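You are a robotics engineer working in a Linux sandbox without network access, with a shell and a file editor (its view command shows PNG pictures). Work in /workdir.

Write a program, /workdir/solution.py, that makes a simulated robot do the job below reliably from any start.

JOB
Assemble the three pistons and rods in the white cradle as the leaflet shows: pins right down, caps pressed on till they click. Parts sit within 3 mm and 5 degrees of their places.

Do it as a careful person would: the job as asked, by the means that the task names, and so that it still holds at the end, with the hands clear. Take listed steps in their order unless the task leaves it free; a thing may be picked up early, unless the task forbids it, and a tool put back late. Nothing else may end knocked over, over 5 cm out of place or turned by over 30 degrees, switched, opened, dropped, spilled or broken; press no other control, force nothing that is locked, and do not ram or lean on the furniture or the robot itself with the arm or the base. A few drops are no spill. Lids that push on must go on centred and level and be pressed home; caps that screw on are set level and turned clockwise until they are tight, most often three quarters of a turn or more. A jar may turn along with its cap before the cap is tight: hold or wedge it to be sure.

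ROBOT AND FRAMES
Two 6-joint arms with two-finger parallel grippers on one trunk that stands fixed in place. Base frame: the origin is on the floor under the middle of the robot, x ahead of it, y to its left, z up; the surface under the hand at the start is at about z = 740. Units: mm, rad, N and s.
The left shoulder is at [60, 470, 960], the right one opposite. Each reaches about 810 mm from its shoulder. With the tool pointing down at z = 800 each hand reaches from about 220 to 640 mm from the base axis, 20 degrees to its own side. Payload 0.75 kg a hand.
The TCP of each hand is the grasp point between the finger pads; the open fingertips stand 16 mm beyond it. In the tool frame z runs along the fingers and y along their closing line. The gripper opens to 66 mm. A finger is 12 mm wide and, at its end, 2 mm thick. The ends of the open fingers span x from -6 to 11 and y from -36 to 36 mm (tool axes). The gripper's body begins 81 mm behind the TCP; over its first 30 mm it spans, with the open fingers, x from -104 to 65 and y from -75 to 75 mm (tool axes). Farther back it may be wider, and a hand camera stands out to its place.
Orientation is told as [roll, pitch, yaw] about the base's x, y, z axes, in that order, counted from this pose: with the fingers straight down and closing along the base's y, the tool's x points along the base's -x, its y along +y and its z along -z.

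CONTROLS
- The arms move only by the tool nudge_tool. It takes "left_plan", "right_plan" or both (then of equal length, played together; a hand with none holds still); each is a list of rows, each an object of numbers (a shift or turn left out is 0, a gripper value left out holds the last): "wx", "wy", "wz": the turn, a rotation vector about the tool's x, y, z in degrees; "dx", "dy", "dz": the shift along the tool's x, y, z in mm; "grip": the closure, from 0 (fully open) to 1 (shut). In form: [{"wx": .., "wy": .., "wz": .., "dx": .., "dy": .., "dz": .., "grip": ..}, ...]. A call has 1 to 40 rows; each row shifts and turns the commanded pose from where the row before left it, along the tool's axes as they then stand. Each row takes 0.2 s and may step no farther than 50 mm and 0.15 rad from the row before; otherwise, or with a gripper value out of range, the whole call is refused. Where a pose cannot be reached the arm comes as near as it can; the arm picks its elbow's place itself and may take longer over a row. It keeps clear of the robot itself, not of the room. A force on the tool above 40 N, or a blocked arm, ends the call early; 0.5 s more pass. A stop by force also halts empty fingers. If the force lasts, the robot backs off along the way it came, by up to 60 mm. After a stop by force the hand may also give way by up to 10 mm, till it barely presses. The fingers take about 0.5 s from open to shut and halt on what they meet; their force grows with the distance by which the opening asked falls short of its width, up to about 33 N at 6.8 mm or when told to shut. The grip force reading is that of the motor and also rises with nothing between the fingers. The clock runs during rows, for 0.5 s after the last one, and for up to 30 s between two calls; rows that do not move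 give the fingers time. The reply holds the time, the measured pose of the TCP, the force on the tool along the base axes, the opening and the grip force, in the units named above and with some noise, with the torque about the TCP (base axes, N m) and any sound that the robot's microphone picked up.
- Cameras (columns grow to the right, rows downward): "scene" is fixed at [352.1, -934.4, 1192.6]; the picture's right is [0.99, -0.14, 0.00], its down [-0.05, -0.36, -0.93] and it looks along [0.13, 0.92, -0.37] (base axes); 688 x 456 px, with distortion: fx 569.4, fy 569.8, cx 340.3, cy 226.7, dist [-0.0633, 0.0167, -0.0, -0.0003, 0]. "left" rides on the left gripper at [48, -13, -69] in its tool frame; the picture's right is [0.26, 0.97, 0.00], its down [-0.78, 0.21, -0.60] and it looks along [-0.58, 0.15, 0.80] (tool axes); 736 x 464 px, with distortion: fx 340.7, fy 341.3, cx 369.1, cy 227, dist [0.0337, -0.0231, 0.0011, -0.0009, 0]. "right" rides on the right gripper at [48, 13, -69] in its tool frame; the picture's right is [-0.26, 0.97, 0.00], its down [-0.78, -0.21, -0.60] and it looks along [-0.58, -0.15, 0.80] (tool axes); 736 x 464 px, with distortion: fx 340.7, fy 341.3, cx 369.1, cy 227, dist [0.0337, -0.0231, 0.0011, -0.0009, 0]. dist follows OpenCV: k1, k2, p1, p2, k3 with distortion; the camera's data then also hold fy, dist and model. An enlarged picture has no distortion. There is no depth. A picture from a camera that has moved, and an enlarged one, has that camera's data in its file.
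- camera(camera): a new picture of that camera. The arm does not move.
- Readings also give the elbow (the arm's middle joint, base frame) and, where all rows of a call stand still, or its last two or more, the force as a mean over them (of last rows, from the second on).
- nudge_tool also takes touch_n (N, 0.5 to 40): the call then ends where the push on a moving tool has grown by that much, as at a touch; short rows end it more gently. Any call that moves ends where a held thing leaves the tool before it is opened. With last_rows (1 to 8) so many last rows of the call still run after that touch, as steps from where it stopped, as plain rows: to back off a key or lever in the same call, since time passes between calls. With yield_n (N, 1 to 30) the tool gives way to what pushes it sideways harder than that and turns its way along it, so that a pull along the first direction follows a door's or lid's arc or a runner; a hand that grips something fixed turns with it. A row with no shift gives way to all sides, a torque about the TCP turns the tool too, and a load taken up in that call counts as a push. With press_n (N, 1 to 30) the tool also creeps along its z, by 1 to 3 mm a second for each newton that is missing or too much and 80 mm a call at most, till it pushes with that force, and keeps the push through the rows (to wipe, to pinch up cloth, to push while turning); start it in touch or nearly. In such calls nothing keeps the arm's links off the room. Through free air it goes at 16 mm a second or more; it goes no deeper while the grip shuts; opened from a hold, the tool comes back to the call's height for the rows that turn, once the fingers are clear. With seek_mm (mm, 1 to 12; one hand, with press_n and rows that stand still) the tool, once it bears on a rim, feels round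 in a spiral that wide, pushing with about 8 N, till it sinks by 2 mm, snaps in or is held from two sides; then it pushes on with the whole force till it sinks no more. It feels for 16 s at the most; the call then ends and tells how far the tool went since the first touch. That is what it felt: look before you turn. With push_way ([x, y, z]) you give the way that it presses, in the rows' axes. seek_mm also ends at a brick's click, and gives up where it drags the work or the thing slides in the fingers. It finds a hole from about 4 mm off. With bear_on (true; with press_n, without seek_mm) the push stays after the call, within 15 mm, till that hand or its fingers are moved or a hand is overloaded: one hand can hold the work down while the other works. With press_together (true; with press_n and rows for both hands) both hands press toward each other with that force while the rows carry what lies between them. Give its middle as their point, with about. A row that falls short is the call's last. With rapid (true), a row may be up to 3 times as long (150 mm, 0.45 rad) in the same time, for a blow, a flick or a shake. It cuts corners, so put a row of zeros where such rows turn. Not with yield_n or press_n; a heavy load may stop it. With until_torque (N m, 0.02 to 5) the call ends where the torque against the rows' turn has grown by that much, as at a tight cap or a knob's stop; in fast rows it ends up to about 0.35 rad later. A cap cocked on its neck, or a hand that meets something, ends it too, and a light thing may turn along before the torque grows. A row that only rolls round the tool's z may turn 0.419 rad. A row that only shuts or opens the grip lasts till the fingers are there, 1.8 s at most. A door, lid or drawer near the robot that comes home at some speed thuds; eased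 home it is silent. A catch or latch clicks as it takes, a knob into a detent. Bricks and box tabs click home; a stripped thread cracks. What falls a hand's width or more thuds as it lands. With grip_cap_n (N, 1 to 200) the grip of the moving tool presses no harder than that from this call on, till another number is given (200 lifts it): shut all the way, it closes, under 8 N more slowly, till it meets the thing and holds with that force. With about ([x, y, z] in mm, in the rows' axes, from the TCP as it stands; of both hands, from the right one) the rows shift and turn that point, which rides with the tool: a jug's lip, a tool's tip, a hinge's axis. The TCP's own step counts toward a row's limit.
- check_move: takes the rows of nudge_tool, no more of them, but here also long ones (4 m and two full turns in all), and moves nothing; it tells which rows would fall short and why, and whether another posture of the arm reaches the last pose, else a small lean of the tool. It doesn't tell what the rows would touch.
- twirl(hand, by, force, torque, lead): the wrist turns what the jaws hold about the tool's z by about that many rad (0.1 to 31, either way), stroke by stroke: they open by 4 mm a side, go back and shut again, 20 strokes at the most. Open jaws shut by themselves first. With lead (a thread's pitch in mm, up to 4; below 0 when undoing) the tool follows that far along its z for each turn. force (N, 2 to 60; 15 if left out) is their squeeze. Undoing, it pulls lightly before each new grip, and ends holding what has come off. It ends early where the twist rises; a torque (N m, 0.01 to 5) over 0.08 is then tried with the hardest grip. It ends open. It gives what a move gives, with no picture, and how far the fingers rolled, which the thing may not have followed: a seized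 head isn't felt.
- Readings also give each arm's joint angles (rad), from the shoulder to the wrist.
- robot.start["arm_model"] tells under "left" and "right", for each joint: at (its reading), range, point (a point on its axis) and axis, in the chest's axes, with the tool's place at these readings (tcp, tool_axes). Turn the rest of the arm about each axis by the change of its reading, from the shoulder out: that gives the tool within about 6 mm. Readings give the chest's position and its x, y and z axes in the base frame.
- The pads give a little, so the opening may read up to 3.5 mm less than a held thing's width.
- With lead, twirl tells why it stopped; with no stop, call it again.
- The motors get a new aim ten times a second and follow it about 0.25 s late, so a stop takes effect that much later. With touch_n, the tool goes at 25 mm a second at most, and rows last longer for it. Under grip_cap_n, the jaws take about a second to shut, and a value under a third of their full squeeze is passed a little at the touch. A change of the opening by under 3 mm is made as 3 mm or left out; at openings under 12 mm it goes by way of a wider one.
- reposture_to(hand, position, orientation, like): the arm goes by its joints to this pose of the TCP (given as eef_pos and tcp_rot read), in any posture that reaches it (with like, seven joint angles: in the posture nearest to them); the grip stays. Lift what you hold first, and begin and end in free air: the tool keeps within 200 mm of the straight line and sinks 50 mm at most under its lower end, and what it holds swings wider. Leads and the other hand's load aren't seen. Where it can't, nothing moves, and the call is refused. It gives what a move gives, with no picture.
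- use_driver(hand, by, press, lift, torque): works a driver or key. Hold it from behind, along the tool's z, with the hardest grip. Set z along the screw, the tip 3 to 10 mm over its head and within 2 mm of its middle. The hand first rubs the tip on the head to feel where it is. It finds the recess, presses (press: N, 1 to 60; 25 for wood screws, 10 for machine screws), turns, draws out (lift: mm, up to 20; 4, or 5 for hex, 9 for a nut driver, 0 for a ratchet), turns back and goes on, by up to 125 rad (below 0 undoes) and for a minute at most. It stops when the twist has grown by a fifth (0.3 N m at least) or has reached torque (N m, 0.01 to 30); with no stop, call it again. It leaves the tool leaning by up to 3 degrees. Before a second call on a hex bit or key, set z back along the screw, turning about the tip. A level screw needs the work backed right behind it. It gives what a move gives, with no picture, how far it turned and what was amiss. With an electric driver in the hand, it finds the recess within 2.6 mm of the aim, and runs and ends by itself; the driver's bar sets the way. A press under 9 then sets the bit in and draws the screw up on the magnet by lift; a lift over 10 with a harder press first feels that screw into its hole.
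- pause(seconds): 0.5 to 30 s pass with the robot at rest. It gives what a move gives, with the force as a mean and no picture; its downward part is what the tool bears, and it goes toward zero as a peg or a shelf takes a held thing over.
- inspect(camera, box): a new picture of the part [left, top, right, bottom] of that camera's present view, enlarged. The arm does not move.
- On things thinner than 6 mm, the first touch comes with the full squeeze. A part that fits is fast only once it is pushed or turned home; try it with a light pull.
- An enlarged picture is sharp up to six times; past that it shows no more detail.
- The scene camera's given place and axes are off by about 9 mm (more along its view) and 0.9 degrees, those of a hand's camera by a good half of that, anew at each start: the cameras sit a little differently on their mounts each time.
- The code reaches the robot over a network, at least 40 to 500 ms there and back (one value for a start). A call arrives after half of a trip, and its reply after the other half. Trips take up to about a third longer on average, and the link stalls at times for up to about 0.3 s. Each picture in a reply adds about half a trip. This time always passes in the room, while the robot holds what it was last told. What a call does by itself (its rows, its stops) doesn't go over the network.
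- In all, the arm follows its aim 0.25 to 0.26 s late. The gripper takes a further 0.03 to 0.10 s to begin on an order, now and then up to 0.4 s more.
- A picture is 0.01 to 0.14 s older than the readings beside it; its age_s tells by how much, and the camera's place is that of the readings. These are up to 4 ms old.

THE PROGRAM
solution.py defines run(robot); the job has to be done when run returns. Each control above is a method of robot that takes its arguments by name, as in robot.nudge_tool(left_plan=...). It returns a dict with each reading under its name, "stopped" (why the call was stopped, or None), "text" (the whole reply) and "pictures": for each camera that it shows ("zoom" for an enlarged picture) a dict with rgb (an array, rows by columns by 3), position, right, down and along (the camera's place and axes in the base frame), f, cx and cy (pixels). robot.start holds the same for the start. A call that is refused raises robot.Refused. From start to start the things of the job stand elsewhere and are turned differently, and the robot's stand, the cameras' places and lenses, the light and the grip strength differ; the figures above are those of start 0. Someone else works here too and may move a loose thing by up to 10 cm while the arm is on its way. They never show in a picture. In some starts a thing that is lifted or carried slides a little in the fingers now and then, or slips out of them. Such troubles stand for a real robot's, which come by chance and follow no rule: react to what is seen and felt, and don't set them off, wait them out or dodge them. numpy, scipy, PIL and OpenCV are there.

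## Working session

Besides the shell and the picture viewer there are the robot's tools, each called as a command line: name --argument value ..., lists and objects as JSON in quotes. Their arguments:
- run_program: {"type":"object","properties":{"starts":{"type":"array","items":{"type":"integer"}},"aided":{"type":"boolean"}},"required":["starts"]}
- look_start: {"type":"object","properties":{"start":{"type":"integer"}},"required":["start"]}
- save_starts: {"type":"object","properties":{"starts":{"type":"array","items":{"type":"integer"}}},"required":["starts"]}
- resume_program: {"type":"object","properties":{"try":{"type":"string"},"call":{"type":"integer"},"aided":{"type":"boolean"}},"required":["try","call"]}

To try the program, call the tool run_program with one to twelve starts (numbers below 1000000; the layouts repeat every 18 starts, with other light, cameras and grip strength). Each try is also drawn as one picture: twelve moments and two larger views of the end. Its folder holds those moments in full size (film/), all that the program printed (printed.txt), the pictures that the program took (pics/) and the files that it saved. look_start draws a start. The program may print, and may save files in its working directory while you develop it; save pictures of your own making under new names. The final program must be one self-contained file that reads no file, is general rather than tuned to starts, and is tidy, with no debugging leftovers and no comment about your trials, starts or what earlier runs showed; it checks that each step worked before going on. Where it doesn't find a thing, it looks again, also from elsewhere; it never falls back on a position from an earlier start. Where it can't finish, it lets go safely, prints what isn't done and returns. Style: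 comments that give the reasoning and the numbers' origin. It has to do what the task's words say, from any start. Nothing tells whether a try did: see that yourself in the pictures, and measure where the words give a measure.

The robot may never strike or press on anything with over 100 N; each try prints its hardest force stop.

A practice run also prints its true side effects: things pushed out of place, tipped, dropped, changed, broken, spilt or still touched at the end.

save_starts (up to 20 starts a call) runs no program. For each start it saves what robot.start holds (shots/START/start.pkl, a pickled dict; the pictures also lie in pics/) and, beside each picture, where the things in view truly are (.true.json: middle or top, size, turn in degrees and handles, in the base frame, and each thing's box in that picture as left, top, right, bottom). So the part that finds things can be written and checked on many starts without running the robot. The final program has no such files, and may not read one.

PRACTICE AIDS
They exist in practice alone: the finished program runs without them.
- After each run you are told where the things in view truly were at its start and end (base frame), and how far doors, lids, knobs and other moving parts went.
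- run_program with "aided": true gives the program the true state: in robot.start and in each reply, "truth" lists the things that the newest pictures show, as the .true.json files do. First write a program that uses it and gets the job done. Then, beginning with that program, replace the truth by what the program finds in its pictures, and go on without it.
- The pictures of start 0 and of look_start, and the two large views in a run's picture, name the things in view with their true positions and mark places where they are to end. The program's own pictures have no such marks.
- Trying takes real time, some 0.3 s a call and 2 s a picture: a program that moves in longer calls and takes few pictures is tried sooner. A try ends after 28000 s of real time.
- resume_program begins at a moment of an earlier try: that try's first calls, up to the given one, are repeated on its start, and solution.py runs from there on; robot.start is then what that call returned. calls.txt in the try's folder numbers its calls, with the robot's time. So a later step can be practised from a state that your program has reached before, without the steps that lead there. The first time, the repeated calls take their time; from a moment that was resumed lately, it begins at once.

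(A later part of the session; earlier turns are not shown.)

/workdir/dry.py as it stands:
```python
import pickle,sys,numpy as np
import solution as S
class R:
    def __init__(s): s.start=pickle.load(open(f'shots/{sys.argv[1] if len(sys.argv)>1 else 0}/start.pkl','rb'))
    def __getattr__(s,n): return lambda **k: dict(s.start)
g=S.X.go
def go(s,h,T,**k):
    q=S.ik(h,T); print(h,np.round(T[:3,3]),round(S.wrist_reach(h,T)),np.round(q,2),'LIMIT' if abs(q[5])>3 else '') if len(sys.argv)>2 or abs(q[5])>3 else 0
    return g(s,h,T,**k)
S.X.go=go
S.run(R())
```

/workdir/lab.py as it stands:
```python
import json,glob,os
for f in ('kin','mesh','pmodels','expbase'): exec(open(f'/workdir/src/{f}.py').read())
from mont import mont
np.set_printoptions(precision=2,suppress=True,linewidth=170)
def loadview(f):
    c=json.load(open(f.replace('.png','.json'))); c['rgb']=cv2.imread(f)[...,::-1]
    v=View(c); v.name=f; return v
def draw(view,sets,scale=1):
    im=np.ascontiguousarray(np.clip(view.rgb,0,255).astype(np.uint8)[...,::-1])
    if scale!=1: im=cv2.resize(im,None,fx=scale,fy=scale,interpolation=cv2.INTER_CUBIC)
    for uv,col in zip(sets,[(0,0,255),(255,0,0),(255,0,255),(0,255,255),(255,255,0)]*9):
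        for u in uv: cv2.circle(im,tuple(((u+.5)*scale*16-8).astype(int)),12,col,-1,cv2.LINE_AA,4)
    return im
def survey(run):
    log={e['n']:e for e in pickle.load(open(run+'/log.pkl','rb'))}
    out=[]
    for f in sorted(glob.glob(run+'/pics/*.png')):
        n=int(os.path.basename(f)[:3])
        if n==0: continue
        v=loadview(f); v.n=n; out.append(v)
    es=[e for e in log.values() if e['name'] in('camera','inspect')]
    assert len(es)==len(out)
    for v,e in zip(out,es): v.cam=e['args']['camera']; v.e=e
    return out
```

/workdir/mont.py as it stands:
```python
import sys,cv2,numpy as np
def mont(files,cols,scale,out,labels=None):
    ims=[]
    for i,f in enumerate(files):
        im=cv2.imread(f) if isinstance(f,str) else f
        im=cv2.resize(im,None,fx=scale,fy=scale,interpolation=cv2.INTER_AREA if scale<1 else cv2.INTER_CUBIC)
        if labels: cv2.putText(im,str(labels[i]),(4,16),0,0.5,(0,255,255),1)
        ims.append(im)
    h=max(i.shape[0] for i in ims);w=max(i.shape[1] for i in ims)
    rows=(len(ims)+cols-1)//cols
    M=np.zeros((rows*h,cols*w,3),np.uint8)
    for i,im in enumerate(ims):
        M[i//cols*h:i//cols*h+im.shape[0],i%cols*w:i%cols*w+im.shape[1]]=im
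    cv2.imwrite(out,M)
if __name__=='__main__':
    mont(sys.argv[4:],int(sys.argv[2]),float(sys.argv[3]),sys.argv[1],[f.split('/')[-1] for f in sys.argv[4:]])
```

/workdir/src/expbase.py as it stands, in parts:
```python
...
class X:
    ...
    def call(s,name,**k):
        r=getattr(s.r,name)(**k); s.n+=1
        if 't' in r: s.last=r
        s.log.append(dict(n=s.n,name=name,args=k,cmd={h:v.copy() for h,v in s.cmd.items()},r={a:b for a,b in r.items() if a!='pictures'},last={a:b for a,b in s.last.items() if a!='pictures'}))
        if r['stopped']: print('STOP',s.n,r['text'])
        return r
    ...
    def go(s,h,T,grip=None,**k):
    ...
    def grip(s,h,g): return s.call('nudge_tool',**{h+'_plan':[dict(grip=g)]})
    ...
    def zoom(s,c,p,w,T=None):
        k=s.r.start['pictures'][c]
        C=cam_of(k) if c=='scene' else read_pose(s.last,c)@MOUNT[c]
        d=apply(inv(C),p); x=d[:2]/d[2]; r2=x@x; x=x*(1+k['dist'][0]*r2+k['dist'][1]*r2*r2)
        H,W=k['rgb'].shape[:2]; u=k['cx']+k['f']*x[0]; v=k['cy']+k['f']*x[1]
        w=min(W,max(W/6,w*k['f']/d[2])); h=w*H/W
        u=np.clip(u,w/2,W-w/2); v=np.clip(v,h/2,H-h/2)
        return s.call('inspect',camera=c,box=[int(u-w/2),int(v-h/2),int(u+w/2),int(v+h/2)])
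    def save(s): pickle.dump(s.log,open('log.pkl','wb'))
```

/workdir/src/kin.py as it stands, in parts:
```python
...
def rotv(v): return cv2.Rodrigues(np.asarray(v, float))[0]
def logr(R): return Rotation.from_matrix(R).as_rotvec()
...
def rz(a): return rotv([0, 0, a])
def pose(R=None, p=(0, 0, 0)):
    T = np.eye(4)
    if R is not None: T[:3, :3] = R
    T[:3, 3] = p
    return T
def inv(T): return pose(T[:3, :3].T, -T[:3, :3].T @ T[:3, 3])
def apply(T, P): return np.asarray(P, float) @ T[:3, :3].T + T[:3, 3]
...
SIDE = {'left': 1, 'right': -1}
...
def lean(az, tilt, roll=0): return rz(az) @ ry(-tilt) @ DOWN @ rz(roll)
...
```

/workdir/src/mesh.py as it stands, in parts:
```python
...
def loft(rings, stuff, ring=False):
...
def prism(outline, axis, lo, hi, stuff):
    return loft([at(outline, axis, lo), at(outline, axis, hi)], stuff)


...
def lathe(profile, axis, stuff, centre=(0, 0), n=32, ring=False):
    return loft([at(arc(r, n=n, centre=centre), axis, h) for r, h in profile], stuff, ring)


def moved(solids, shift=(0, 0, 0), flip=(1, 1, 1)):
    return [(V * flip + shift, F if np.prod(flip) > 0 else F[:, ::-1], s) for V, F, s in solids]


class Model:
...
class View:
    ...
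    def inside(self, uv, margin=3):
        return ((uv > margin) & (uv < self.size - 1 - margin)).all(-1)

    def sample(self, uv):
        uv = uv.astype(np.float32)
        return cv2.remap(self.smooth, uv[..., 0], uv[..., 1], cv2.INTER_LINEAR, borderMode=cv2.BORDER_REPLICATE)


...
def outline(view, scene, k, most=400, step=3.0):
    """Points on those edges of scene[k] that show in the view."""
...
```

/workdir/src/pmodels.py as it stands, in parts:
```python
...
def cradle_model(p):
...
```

View /workdir/viz/m1.png

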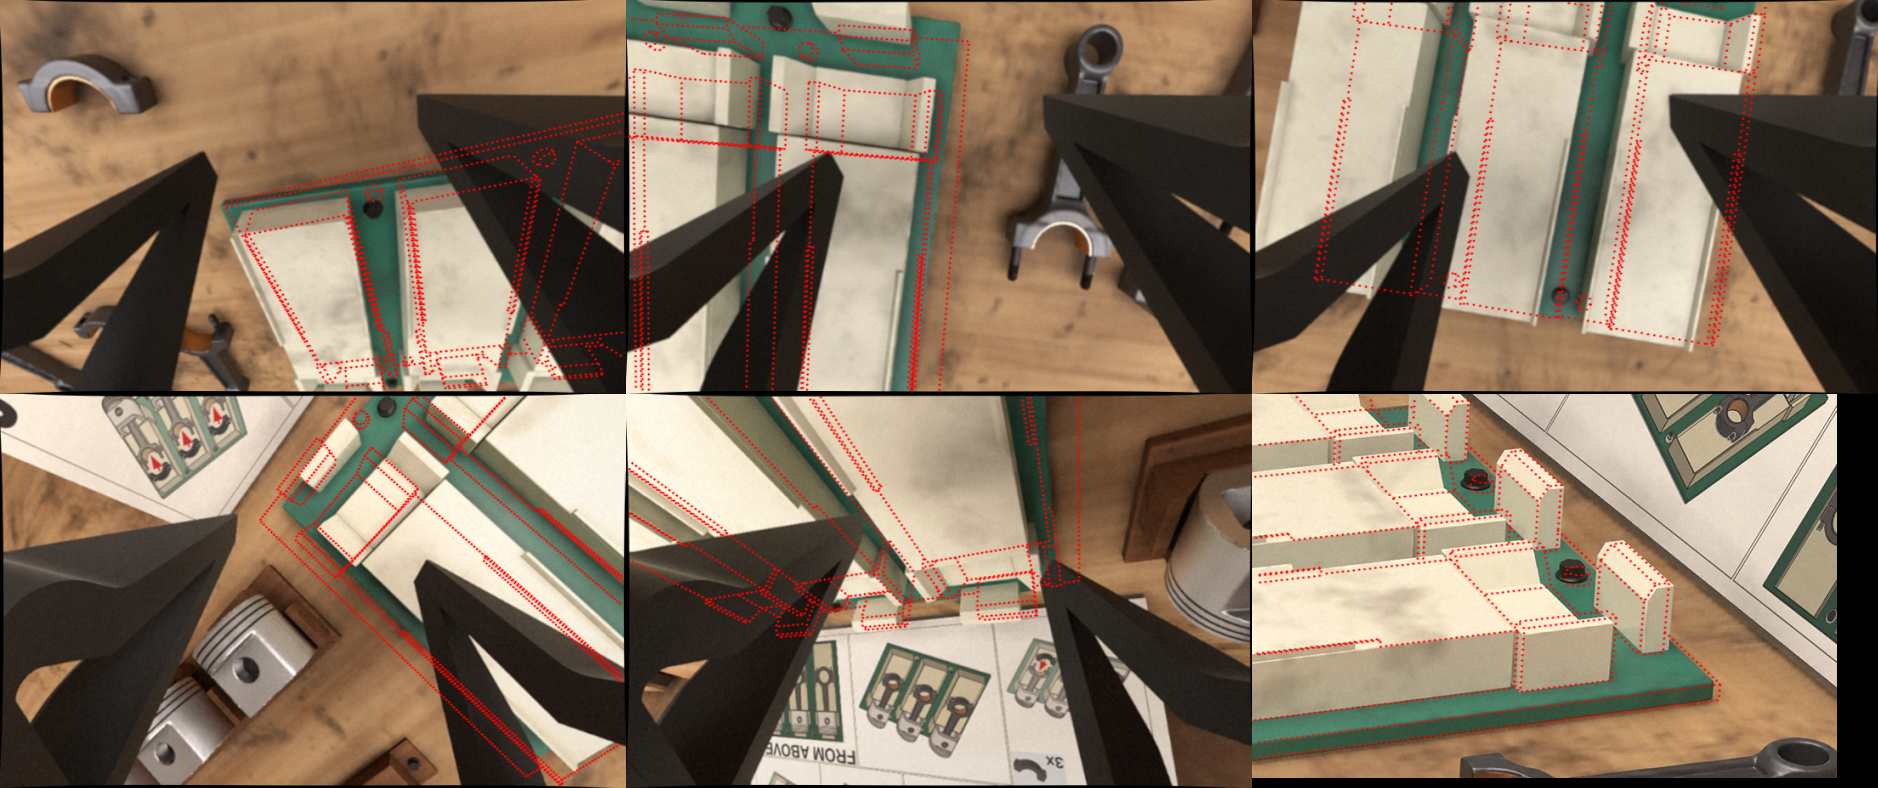

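```bash
cd /workdir; cat > src/track.py <<'E'
def likeness(rgb, stuff):
    """How well colours (..., 3) suit a material: 0 to 1, by hue alone where the light may change."""
    total = rgb.sum(-1) + 12
    warm, green = (rgb[..., 0] - rgb[..., 2]) / total, (rgb[..., 1] - rgb[..., 0]) / total
    up = lambda v, lo, hi: np.clip((v - lo) / (hi - lo), 0, 1)
    table = [up(warm, 0.06, 0.12) * up(total, 70, 130),
             up(-warm, -0.22, -0.16) * up(-green, -0.12, -0.06) * up(total, 170, 270),
             up(green, 0.02, 0.08),
             up(-warm, -0.24, -0.14) * up(-green, -0.12, -0.06),
             up(warm, 0.12, 0.2), np.ones_like(warm), up(-total, -420, -300),
             up(warm, 0.08, 0.16), up(-total, -330, -240)]
    return np.choose(np.broadcast_to(stuff, warm.shape), table)


def edge_profiles(view, o, reach):
    """Strength of a fitting edge at each pixel step along the normals of the outline's points."""
    k = np.arange(-reach - 3, reach + 4)
    uv = o['uv'][:, None] + k[None, :, None] * o['n'][:, None]
    I = view.sample(uv)
    G = (I[:, 4:-2] - I[:, 2:-4]) / 2
    a, b = o['stuff'].T
    w = PALETTE[b] - PALETTE[a]
    plain = (a == b) | (a == SHINY) | (b == SHINY)
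    w /= np.linalg.norm(w, axis=1, keepdims=True) + 1e-9
    S = np.where(plain[:, None], np.linalg.norm(G, axis=2), np.maximum((G * w[:, None]).sum(2), 0))
    fit = likeness(I[:, :-6], a[:, None]) * likeness(I[:, 6:], b[:, None]) * view.inside(uv[:, 3:-3], 6)
    return S, fit


def match(view, o, sigma):
    reach = int(np.ceil(2.5 * sigma)) + 2
    S, fit = edge_profiles(view, o, reach)
    k = np.arange(-reach + 1, reach)
    mid, lo, hi = S[:, 1:-1], S[:, :-2], S[:, 2:]
    score = np.where((mid >= lo) & (mid > hi), mid / (mid + 8) * (mid > 2.5), 0) * fit[:, 1:-1]
    j = np.argmax(score * np.exp(-0.5 * (k / (sigma + 0.5)) ** 2), 1)
    i = np.arange(len(j))
    sub = 0.5 * (lo - hi)[i, j] / np.minimum((lo - 2 * mid + hi)[i, j], -1e-6)
    return k[j] + np.clip(sub, -0.5, 0.5), score[i, j]


def skew_rows(view, T, o):
    """d(pixel along the normal) / d(shift, turn in the model's own axes)."""
    P = apply(T, o['P'])
    g = view.f / P[:, 2:] * np.c_[o['n'], -(o['n'] * P[:, :2]).sum(1) / P[:, 2]]
    g = g @ T[:3, :3]
    return np.c_[g, np.cross(o['P'], g)]


def nudge(x): return pose(rotv(x[3:]), x[:3])
def gap(A, B):
    D = inv(A) @ B
    return np.r_[D[:3, 3], logr(D[:3, :3])]


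def fit_pose(views, scene, k, info, sigmas=(12, 8, 5, 3, 2, 1.5, 1, 1), centre=None):
    scene = list(scene)
    model, T = scene[k]
    centre = T if centre is None else centre
    for sigma in sigmas:
        scene[k] = (model, T)
        J, r, w = [], [], []
        for view in views:
            o = outline(view, scene, k)
            if o is None or len(o['uv']) < 3: continue
            d, s = match(view, o, sigma)
            J.append(skew_rows(view, T, o)); r.append(d); w.append(s)
        if not J: return T, info, 0
        J, r, w = np.concatenate(J), np.concatenate(r), np.concatenate(w)
        x, off = np.zeros(6), gap(centre, T)
        for _ in range(6):
            W = w / (1 + ((r - J @ x) / (0.7 * sigma)) ** 2) ** 2 / (10 * sigma ** 2)
            H = J.T @ (J * W[:, None]) + info
            x = np.linalg.solve(H, J.T @ (W * r) - info @ off)
        T = T @ nudge(x)
    return T, H, float(np.mean((w > 0.2) & (np.abs(r - J @ x) < 1.5)))
E
sed -i "s/('kin','mesh','pmodels','expbase')/('kin','mesh','track','pmodels','expbase')/" lab.py
cat >> lab.py <<'E'
def groups(vs):
    G=[]
    for v in vs:
        for g in G:
            if np.abs(g[0].read-v.read).max()<0.8 and np.abs(g[0].read-v.read)[:3,:3].max()<0.005: g.append(v); break
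        else: G.append([v])
    return G
def bundle(make,par,free,items,sigmas,prior=3.0,sel=None,verbose=True):
    """items: dict(views,T (cam<-model),others,info,T0)."""
    par=dict(par); p0=dict(par); nf=len(free)
    for sigma in sigmas:
        M=make(par); dM=[make({**par,k:par[k]+0.01}) for k in free]
        dR=[(m.raw[:,:2]-M.raw[:,:2])/0.01 for m in dM]
        rows=[]
        for it in items:
            J=[];r=[];w=[];it['o']=[]
            for v in it['views']:
                o=outline(v,[(M,it['T'])]+it.get('others',[]),0,700)
                if o is None or len(o['uv'])<3: it['o'].append(None); continue
                d,s=match(v,o,sigma); Jp=skew_rows(v,it['T'],o)
                if sel: s=s*sel(o)
                e=M.eid[o['seg']]; f=(M.f0[o['seg']]+M.df[o['seg']]*o['frac'])[:,None]
                Jd=np.array([((D[e,0]*(1-f)+D[e,1]*f)*Jp[:,:3]).sum(1) for D in dR]).T.reshape(len(d),nf)
                J.append(np.c_[Jp,Jd]);r.append(d);w.append(s); o['d']=d;o['s']=s; it['o'].append(o)
            rows.append((np.concatenate(J),np.concatenate(r),np.concatenate(w)) if J else (np.zeros((0,6+nf)),np.zeros(0),np.zeros(0)))
        n=6*len(items)+nf; x=np.zeros(n)
        for _ in range(6):
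            H=np.zeros((n,n));b=np.zeros(n)
            for i,(J,r,w) in enumerate(rows):
                ix=np.r_[6*i:6*i+6,n-nf:n]
                W=w/(1+((r-J@x[ix])/(0.7*sigma))**2)**2/(10*sigma**2)
                H[np.ix_(ix,ix)]+=J.T@(J*W[:,None]); b[ix]+=J.T@(W*r)
                I=items[i]['info']; H[6*i:6*i+6,6*i:6*i+6]+=I; b[6*i:6*i+6]-=I@gap(items[i].setdefault('T0',items[i]['T']),items[i]['T'])
            for j,k in enumerate(free): H[n-nf+j,n-nf+j]+=1/prior**2; b[n-nf+j]-=(par[k]-p0[k])/prior**2
            x=np.linalg.solve(H,b)
        for i,it in enumerate(items): it['T']=it['T']@nudge(x[6*i:6*i+6])
        for j,k in enumerate(free): par[k]+=x[n-nf+j]
    sd=np.sqrt(np.diag(np.linalg.inv(H)))[n-nf:]
    if verbose:
        print(', '.join(f'{k}={par[k]:.2f}({s:.2f})' for k,s in zip(free,sd)))
        print('inl',[ (it['views'][0].n,round(float(np.mean((w>0.2)&(np.abs(r)<1.0))),2)) for it,(J,r,w) in zip(items,rows)])
    return par
def show(items,out,cols=4,scale=0.62,only=None):
    ims=[];lab=[]
    for it in items:
        for v,o in zip(it['views'],it['o']):
            if o is None or (only and v.n not in only): continue
            ok=(o['s']>0.2)&(np.abs(o['d'])<1)
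            ims.append(draw(v,[o['uv'][~ok],o['uv'][ok]])); lab.append(v.n)
    mont(ims,cols,scale,out,lab)
E
cat > t3.py <<'E'
from lab import *
vs=survey('runs/007_start0')
W=pose(rz(np.radians(7)),[610,44,740])
P=dict(CR,py=132,px1=68)
items=[]
M=cradle_model(P)
info=np.diag([1/30**2]*3+[1/0.1**2]*3)
for g in groups([v for v in vs if v.n in (5,10,11,12,15,16,24,25,26,29,30,31,90,91,97,98,99,102,103,104,105,106,107)]):
    T=inv(g[0].read)@W
    best=(-1,None)
    for a in (-.06,0,.06):
      for b in (-.06,0,.06):
        if g[0].cam=='scene' and (a or b): continue
        T1,H,q=fit_pose(g[:1],[(M,pose(rotv([a,b,0]))@T)],0,info,(16,12,8,6,4,3,2,2))
        if q>best[0]: best=(q,T1)
    print(g[0].n,best[0]); items.append(dict(views=g,T=best[1],info=info*0.01))
free=[k for k in P if k not in('pitch',)]
col=lambda o:(o['stuff'][:,0]!=o['stuff'][:,1])
P=bundle(cradle_model,P,free,items,(8,6,6,4,4,3,3,2),sel=col)
P=bundle(cradle_model,P,free,items,(4,3,2,2,1.5,1,1,1))
show(items,'viz/m1.png',only=(10,11,16,24,25,29,30,91,98,99,102,103))
pickle.dump((P,[(it['views'][0].n,it['T']) for it in items]),open('cr.pkl','wb'))
for it in items:
    v=it['views'][0]; print(v.n,gap(v.read,W@inv(it['T']))*[1,1,1,57.3,57.3,57.3])
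E
python3 t3.py
```

```text
5 0.37169811320754714
10 0.4219858156028369
15 0.27304347826086955
24 0.3545878693623639
29 0.4118942731277533
90 0.4321608040201005
97 0.3558648111332008
102 0.39454545454545453
px0=-171.69(1.05), px1=68.26(1.03), py=137.70(0.17), pz=8.14(0.31), lx0=-167.01(1.03), ly=32.66(0.07), lz=29.97(0.40), lipx=-49.99(2.74), lipy=29.01(1.36), lipy2=30.13(1.87), lipz=3.59(0.31), sx0=-0.41(1.01), sx1=33.33(1.01), sz=19.19(0.37), sy0=22.76(0.51), sy1=31.28(0.44), sy2=36.77(0.08), sz2=30.14(0.37), tx0=53.87(1.01), tx1=63.84(1.03), ty=20.38(0.13), tz=33.28(0.47), tcx=3.25(1.07), tcz=5.32(1.49), bx0=-157.04(1.09), bx1=56.84(1.03), br=6.12(0.17), bz=4.17(0.57)
inl [(5, 0.29), (10, 0.25), (15, 0.23), (24, 0.41), (29, 0.35), (90, 0.53), (97, 0.32), (102, 0.23)]
px0=-172.07(0.23), px1=68.69(0.19), py=137.82(0.08), pz=7.11(0.20), lx0=-166.75(0.20), ly=32.71(0.02), lz=28.69(0.22), lipx=-50.17(0.81), lipy=29.09(0.05), lipy2=31.10(0.05), lipz=3.47(0.07), sx0=-0.19(0.12), sx1=33.77(0.12), sz=17.90(0.23), sy0=21.85(0.06), sy1=31.47(0.06), sy2=36.78(0.04), sz2=29.00(0.22), tx0=54.10(0.14), tx1=64.14(0.16), ty=20.39(0.06), tz=32.16(0.26), tcx=3.15(0.17), tcz=5.46(0.75), bx0=-156.56(0.28), bx1=57.15(0.20), br=6.18(0.09), bz=3.93(0.34)
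inl [(5, 0.51), (10, 0.59), (15, 0.36), (24, 0.65), (29, 0.63), (90, 0.74), (97, 0.49), (102, 0.63)]
5 [-2.51  3.7   2.36  2.53  1.37 -4.64]
10 [-2.14  3.44  4.01  2.28  1.2  -4.83]
15 [-3.65  5.14  3.75  3.04  2.   -4.48]
24 [-1.98 -2.21 10.34 -2.4   4.11 -2.63]
29 [-2.65 -2.75 10.6  -2.1   4.9  -2.16]
90 [-15.46   7.51  -3.49  -0.84   0.43  -1.01]
97 [  5.06  -3.17 -12.36   0.34   0.95  -0.83]
102 [-6.22 -3.81 -2.3  -0.19  0.4   0.22]
```

View /workdir/viz/m1.png

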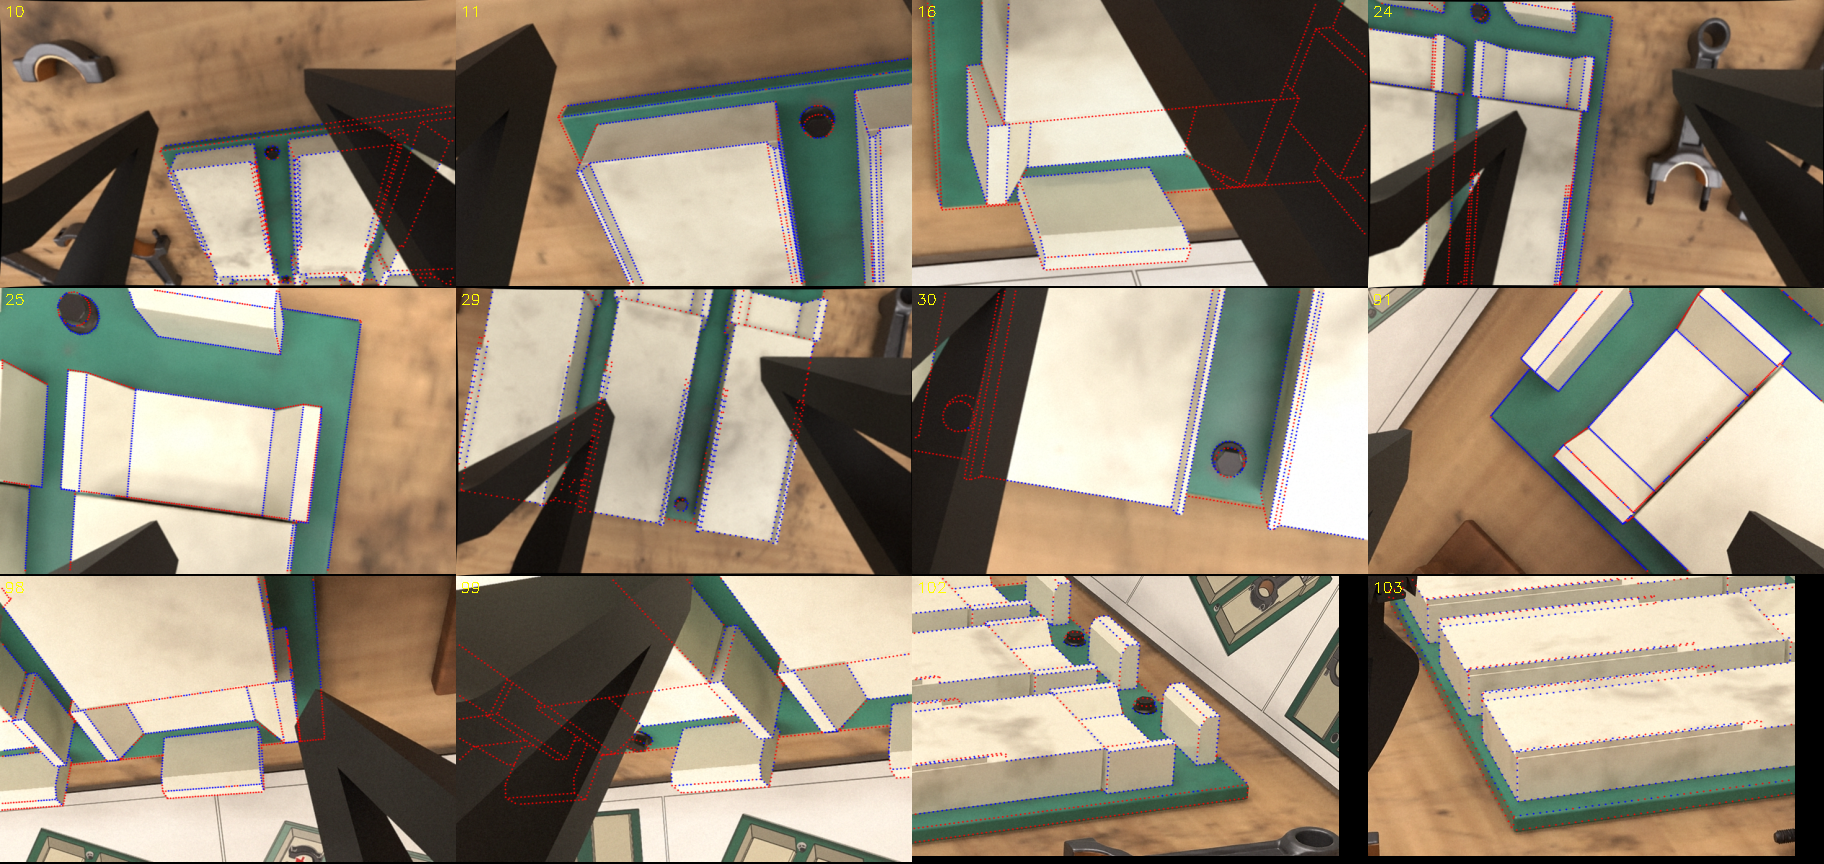

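```bash
cd /workdir; cat >> src/pmodels.py <<'E'
def ring_line(r,axis,h,centre=(0,0),n=32):
    P=at(arc(r,n=n,centre=centre),axis,h); return np.r_[P,P[:1]]
PI=dict(R=29,Rs=29,L=52,fl=19.5,xs=35,py=20.5,pz=9.5,pd=36,hx=23,hr=8,g0=38.5,gp=4.2,gw=1.4)
def piston_model(p):
    g=type('P',(),p)
    a=np.degrees(np.arcsin(g.fl/g.Rs))
    outer=np.r_[arc(g.Rs,-a,a,9),arc(g.Rs,180-a,180+a,9)]
    side=np.c_[np.full(9,g.py),np.linspace(-g.pz,g.pz,9)]
    inner=np.r_[side,-side]
    S=[loft([at(outer,0,0),at(outer,0,g.xs+1),at(inner,0,g.xs+1),at(inner,0,0)],SHINY,True)]
    xs=[g.xs]+[g.g0+i*g.gp+w for i in range(3) for w in (0,g.gw)]+[g.L]
    for i in range(7): S.append(lathe([(g.R,xs[i]),(g.R,xs[i+1])],0,BLACK if i%2 else SHINY,n=36))
    marks=[(ring_line(g.hr,2,s*g.fl,(g.hx,0)),(0,0,s)) for s in (1,-1)]
    return Model(S,marks)
RD=dict(h=8.25,ri=16,rs=17.3,ro=23,w=27.5,bl=14,L=105,eo=12.5,ei=8,sh=7,sw0=10,sw1=7,sy=22,sr=2.6,sl=20,sc=1.2)
def half_bearing(g):
    a=np.degrees(np.arcsin(g.bl/g.ro))
    o=np.r_[[(g.w,0),(g.w,g.bl)],arc(g.ro,a,180-a,11),[(-g.w,g.bl),(-g.w,0)],arc(g.rs,180,0,15)][:,::-1]
    sh=np.r_[arc(g.rs,0,180,15),arc(g.ri,180,0,15)][:,::-1]
    return [prism(o,2,-g.h,g.h,IRON),prism(sh,2,-g.h,g.h,COPPER)]
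def rod_model(p):
    g=type('P',(),p)
    S=half_bearing(g)
    S.append(prism([(19,-g.sw0),(g.L-10,-g.sw1),(g.L-10,g.sw1),(19,g.sw0)],2,-g.sh,g.sh,IRON))
    S.append(lathe([(g.eo,-g.h),(g.eo,g.h),(g.ei,g.h),(g.ei,-g.h)],2,IRON,(g.L,0),24,True))
    for s in (1,-1): S.append(lathe([(g.sr-g.sc,-g.sl),(g.sr,-g.sl+g.sc),(g.sr,1)],0,IRON,(s*g.sy,0),12))
    return Model(S)
CP=dict(h=8.25,ri=16,rs=17.3,ro=23,w=27.5,bl=12,sy=22,hr=3.2)
def cap_model(p):
    g=type('P',(),p)
    marks=[(ring_line(g.hr,0,x,(s*g.sy,0),12),(n,0,0)) for s in (1,-1) for x,n in ((0,1),(-g.bl,-1))]
    return Model(moved(half_bearing(g),flip=(-1,1,1)),marks)
PN=dict(r=7.5,ri=4.3,c=1.2,h=19)
def pin_model(p):
    g=type('P',(),p)
    return Model([lathe([(g.ri,-g.h),(g.r-g.c,-g.h),(g.r,g.c-g.h),(g.r,g.h-g.c),(g.r-g.c,g.h),(g.ri,g.h)],2,SHINY,n=24,ring=True)])
E
cat > t4.py <<'E'
from lab import *
vs=survey('runs/007_start0')
P,Ts=pickle.load(open('cr.pkl','rb'))
P={k:v*90/92 for k,v in P.items()}; P['lipx']=-55; P['sx0']=0.5
info=np.diag([1/30**2]*3+[1/0.1**2]*3)
items=[]
for g,(n,T) in zip(groups([v for v in vs if v.n in (5,10,11,12,15,16,24,25,26,29,30,31,90,91,97,98,99,102,103,104,105,106,107)]),Ts):
    T=T.copy();T[:3,3]*=90/92; items.append(dict(views=g,T=T,info=info*.01))
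P=bundle(cradle_model,P,[k for k in P if k not in('pitch','pz')],items,(3,2,2,1.5,1,1,1,1))
pickle.dump((P,[(it['views'][0].n,it['T']) for it in items]),open('cr2.pkl','wb'))
def search(g,M,W,rng=0.07,sig=(12,8,6,4,3,2,2,1.5)):
    best=(-1,None); T=inv(g[0].read)@W
    for a in np.linspace(-rng,rng,5):
      for b in np.linspace(-rng,rng,5):
        T1,H,q=fit_pose(g[:1],[(M,pose(rotv([a,b,0]))@T)],0,np.diag([1/10**2]*3+[1/0.05**2]*3),sig)
        if q>best[0]: best=(q,T1)
    return best[1]
allv={v.n:v for v in vs}
def items_for(M,lst):
    out=[]
    for ns,W in lst:
        g=[allv[n] for n in ns]; T=search(g,M,W); out.append(dict(views=g,T=T,info=info*.1))
    return out
pw=lambda x,y:pose(rz(np.radians(7)),[x,y,779])@pose(None,[-26,0,0])
I1=items_for(piston_model(PI),[((63,64),pw(582,332)),((63,65),pw(571,422)),((69,70),pw(571,422)),((76,77),pw(582,332)),((76,78),pw(571,422)),((90,92),pw(593,243))])
P1=bundle(piston_model,PI,[k for k in PI if k not in('R','pd')],I1,(6,5,4,3,3,2,2,1.5,1,1))
rw=lambda x,y,a:pose(rz(np.radians(a+90)),[x,y,748.3])@pose(None,[-49,0,0])
I2=items_for(rod_model(RD),[((15,17),rw(641,-169,-83)),((24,26),rw(641,-169,-83)),((35,36),rw(696,-252,-97)),((35,36),rw(641,-169,-83)),((40,41),rw(640,-374,-62)),((57,58),rw(640,-374,-62))])
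P2=bundle(rod_model,RD,[k for k in RD if k not in('w',)],I2,(6,5,4,3,3,2,2,1.5,1,1))
cw=lambda x,y,a:pose(rz(np.radians(a+90)),[x,y,748.3])@pose(None,[11.5,0,0])
I3=items_for(cap_model(CP),[((35,37),cw(579,-249,-90)),((45,46),cw(518,-374,-107)),((10,),cw(388,-166,-94)),((5,),cw(388,-166,-94))])
P3=bundle(cap_model,CP,[k for k in CP if k not in('w',)],I3,(6,5,4,3,3,2,2,1.5,1,1))
pickle.dump((P1,P2,P3,[[(it['views'][0].n,it['T']) for it in I] for I in (I1,I2,I3)]),open('parts.pkl','wb'))
show(I1+I2+I3,'viz/m1.png',only=(64,65,70,77,92,17,41,58,37,46,40,26))
E
python3 t4.py
```

```text
px0=-168.36(0.21), px1=67.19(0.18), py=134.83(0.08), lx0=-163.16(0.20), ly=32.00(0.02), lz=28.06(0.08), lipx=-55.50(0.62), lipy=28.46(0.05), lipy2=30.43(0.05), lipz=3.40(0.07), sx0=-0.18(0.12), sx1=33.04(0.11), sz=17.50(0.10), sy0=21.37(0.05), sy1=30.78(0.05), sy2=35.98(0.04), sz2=28.36(0.08), tx0=52.92(0.14), tx1=62.75(0.16), ty=19.95(0.06), tz=31.44(0.15), tcx=3.10(0.17), tcz=5.43(0.71), bx0=-153.19(0.26), bx1=55.88(0.19), br=6.04(0.09), bz=3.65(0.32)
inl [(5, 0.51), (10, 0.59), (15, 0.36), (24, 0.66), (29, 0.65), (90, 0.75), (97, 0.5), (102, 0.65)]
Rs=28.83(0.10), L=50.57(0.20), fl=19.45(0.12), xs=34.33(0.16), py=21.07(0.12), pz=9.55(0.09), hx=21.82(0.15), hr=7.89(0.09), g0=37.11(0.15), gp=4.72(0.03), gw=1.36(0.03)
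inl [(63, 0.71), (63, 0.69), (69, 0.63), (76, 0.55), (76, 0.55), (90, 0.7)]
h=8.30(0.12), ri=15.83(0.08), rs=17.08(0.09), ro=23.78(0.18), bl=13.61(0.18), L=106.97(0.55), eo=11.56(0.12), ei=8.15(0.15), sh=5.95(0.19), sw0=10.04(0.10), sw1=7.08(0.10), sy=22.10(0.09), sr=2.84(0.05), sl=20.83(0.34), sc=-0.15(0.28)
inl [(15, 0.59), (24, 0.36), (35, 0.56), (35, 0.37), (40, 0.47), (57, 0.51)]
h=8.60(0.27), ri=15.66(0.07), rs=16.88(0.07), ro=23.55(0.09), bl=13.11(0.11), sy=21.53(0.41), hr=3.05(0.30)
inl [(35, 0.3), (45, 0.6), (10, 0.6), (5, 0.71)]
```

View /workdir/viz/m1.png

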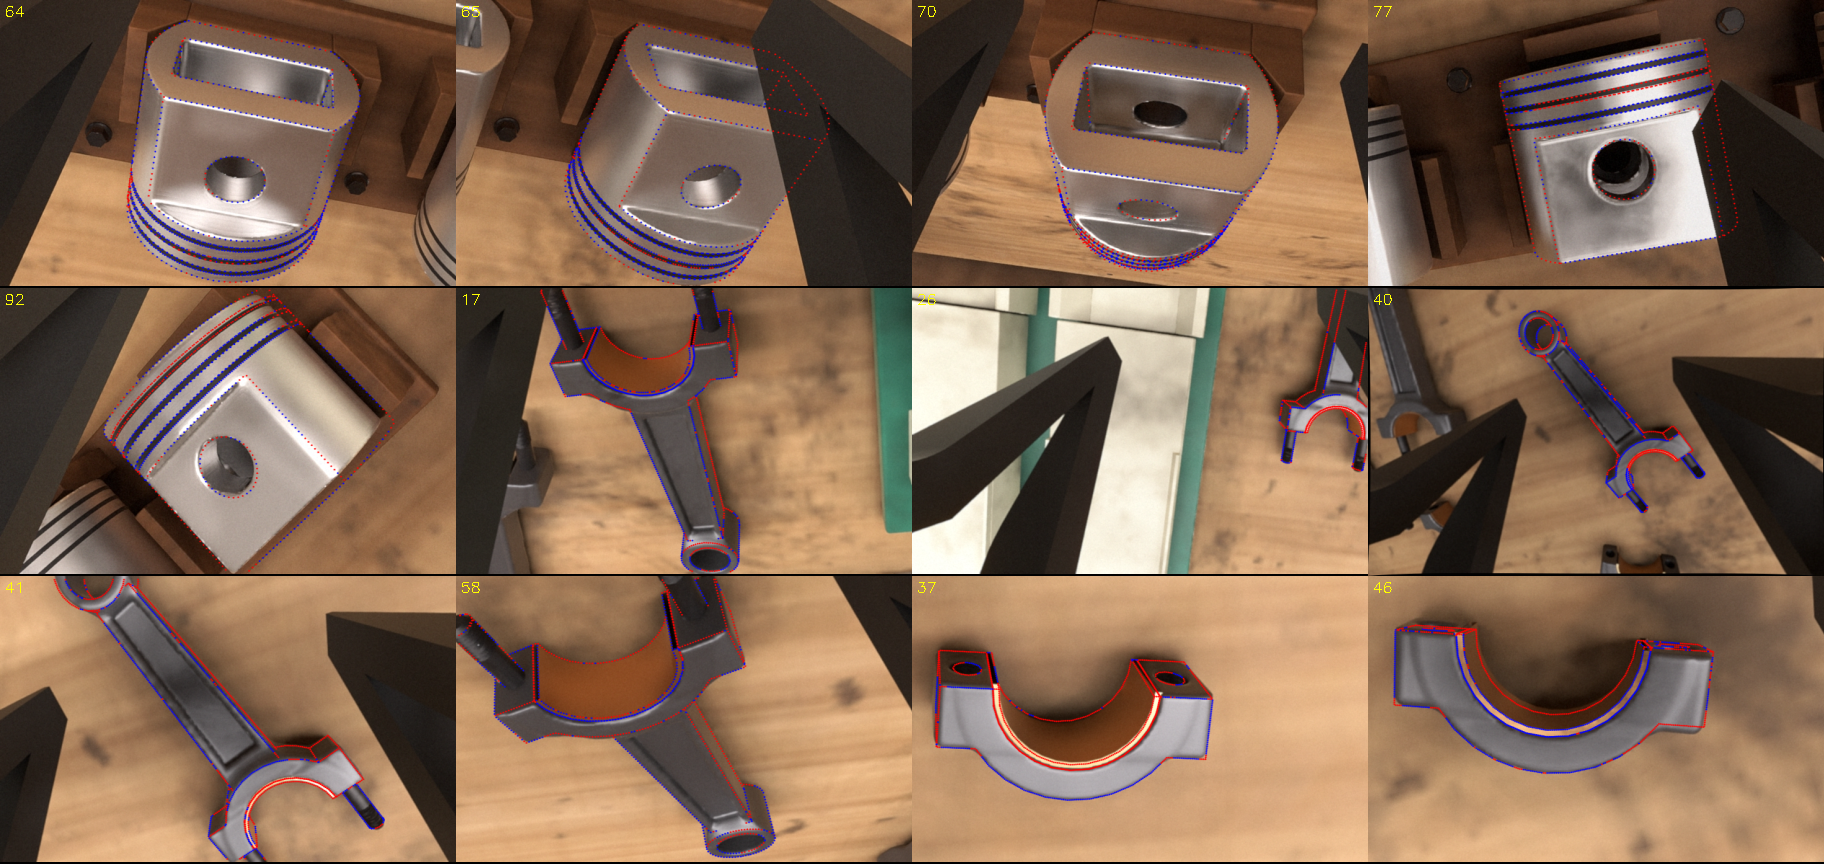

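```bash
cd /workdir; cat > exp.py <<'E'
def run(robot):
    x=X(robot)
    x.go('left',pose(lean(-0.5,0.0,0),[350,450,1000]))
    P=np.array([400,-400,950.])
    for g in (0,):
      for az,tilt,roll in ((0.13,0,0),(0.13,0,-1.57),(0.13,0,-3.14)):
        T=pose(lean(az,tilt,roll),P); x.go('right',T,grip=g)
        x.zoom('scene',P+[0,0,25],165); x.zoom('scene',P+[0,0,70],330)
    x.go('right',pose(lean(0.13,0,0),[400,-330,850]))
    x.go('left',pose(lean(-0.3,0,0),[300,300,830]))
    for g in (0,0.25,0.5,0.77,1.0):
        for h in SIDE:
            r=x.grip(h,g); r=x.call('pause',seconds=0.5); print(h,g,r[h+'_gripper_width'],r[h+'_grip_force'])
            x.call('inspect',camera=h,box=[0,0,736,464])
    x.save()
E
cat src/kin.py src/expbase.py exp.py > solution.py; python3 dry.py 0
```

```text
right [ 400. -400.  950.] 396 [ 0.2   0.03  1.91  0.    1.2  -3.07] LIMIT
left 0 66.0 0.0
right 0 66.0 0.0
left 0.25 66.0 0.0
right 0.25 66.0 0.0
left 0.5 66.0 0.0
right 0.5 66.0 0.0
left 0.77 66.0 0.0
right 0.77 66.0 0.0
left 1.0 66.0 0.0
right 1.0 66.0 0.0
```

run_program --starts '[0]'

```text
start 0: the program ran to its end; ended at 56 s after 45 calls; force stops 0; side effects: none; picture: runs/008_start0/film.png
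truly, at the start (base frame, mm): piston middle [571.0, 422.0, 779.0], turned -83.0 degrees; connecting rod middle [641.0, -169.0, 748.0], turned -83.0 degrees; gudgeon pin middle [445.0, 344.0, 763.0], turned -83.0 degrees; piston middle [582.0, 332.0, 779.0], turned -83.0 degrees; connecting rod middle [696.0, -252.0, 748.0], turned -97.0 degrees; gudgeon pin middle [451.0, 296.0, 763.0], turned -83.0 degrees; piston middle [593.0, 243.0, 779.0], turned -83.0 degrees; connecting rod middle [640.0, -374.0, 748.0], turned -62.0 degrees; gudgeon pin middle [457.0, 249.0, 763.0], turned -83.0 degrees; big-end cap middle [388.0, -166.0, 748.0], turned -94.0 degrees; big-end cap middle [579.0, -249.0, 748.0], turned -90.0 degrees; big-end cap middle [518.0, -374.0, 748.0], turned -107.0 degrees
truly, at the end (base frame, mm): piston middle [571.0, 422.0, 779.0], turned -83.0 degrees; connecting rod middle [641.0, -169.0, 748.0], turned -83.0 degrees; gudgeon pin middle [445.0, 344.0, 763.0], turned -83.0 degrees; piston middle [582.0, 332.0, 779.0], turned -83.0 degrees; connecting rod middle [696.0, -252.0, 748.0], turned -97.0 degrees; gudgeon pin middle [451.0, 296.0, 763.0], turned -83.0 degrees; piston middle [593.0, 243.0, 779.0], turned -83.0 degrees; connecting rod middle [640.0, -374.0, 748.0], turned -62.0 degrees; gudgeon pin middle [457.0, 249.0, 763.0], turned -83.0 degrees; big-end cap middle [388.0, -166.0, 748.0], turned -94.0 degrees; big-end cap middle [579.0, -249.0, 748.0], turned -90.0 degrees; big-end cap middle [518.0, -374.0, 748.0], turned -107.0 degrees
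left 0 66.0 0.1
right 0 66.0 0.1
left 0.25 50.0 0.0
right 0.25 50.0 0.1
left 0.5 33.0 0.1
right 0.5 33.0 0.0
left 0.77 15.0 0.0
right 0.77 15.0 0.1
left 1.0 0.0 25.6
right 1.0 0.0 25.9
```

```bash
cd /workdir; cat runs/008_start0/printed.txt; cat runs/008_start0/pics/0{20,23}_zoom.json; python3 -c "
from lab import *
vs=survey('runs/008_start0')
g=lambda v:np.ascontiguousarray((255*(np.clip(v.rgb,0,255)/255)**0.55).astype(np.uint8)[...,::-1])
print([(v.n,v.f,v.c) for v in vs[6:8]])
I=[0,2,3,5,6,7,12,13,14]
mont([g(vs[i]) for i in I],3,0.88,'viz/m1.png',[vs[i].n for i in I])"
```

```text
left 0 66.0 0.1
right 0 66.0 0.1
left 0.25 50.0 0.0
right 0.25 50.0 0.1
left 0.5 33.0 0.1
right 0.5 33.0 0.0
left 0.77 15.0 0.0
right 0.77 15.0 0.1
left 1.0 0.0 25.6
right 1.0 0.0 25.9
{"position": [250.8, 303.3, 898.6], "right": [0.0377, 0.9993, 0.0031], "down": [0.8065, -0.0322, 0.5904], "along": [0.5901, -0.0198, -0.8071], "f": 335.8, "cx": 367.7, "cy": 226.2, "age_s": 0.019}[(23, 335.8, array([367.7, 226.2])), (26, 335.8, array([367.7, 226.2]))]cat: runs/008_start0/pics/020_zoom.json: No such file or directory
```

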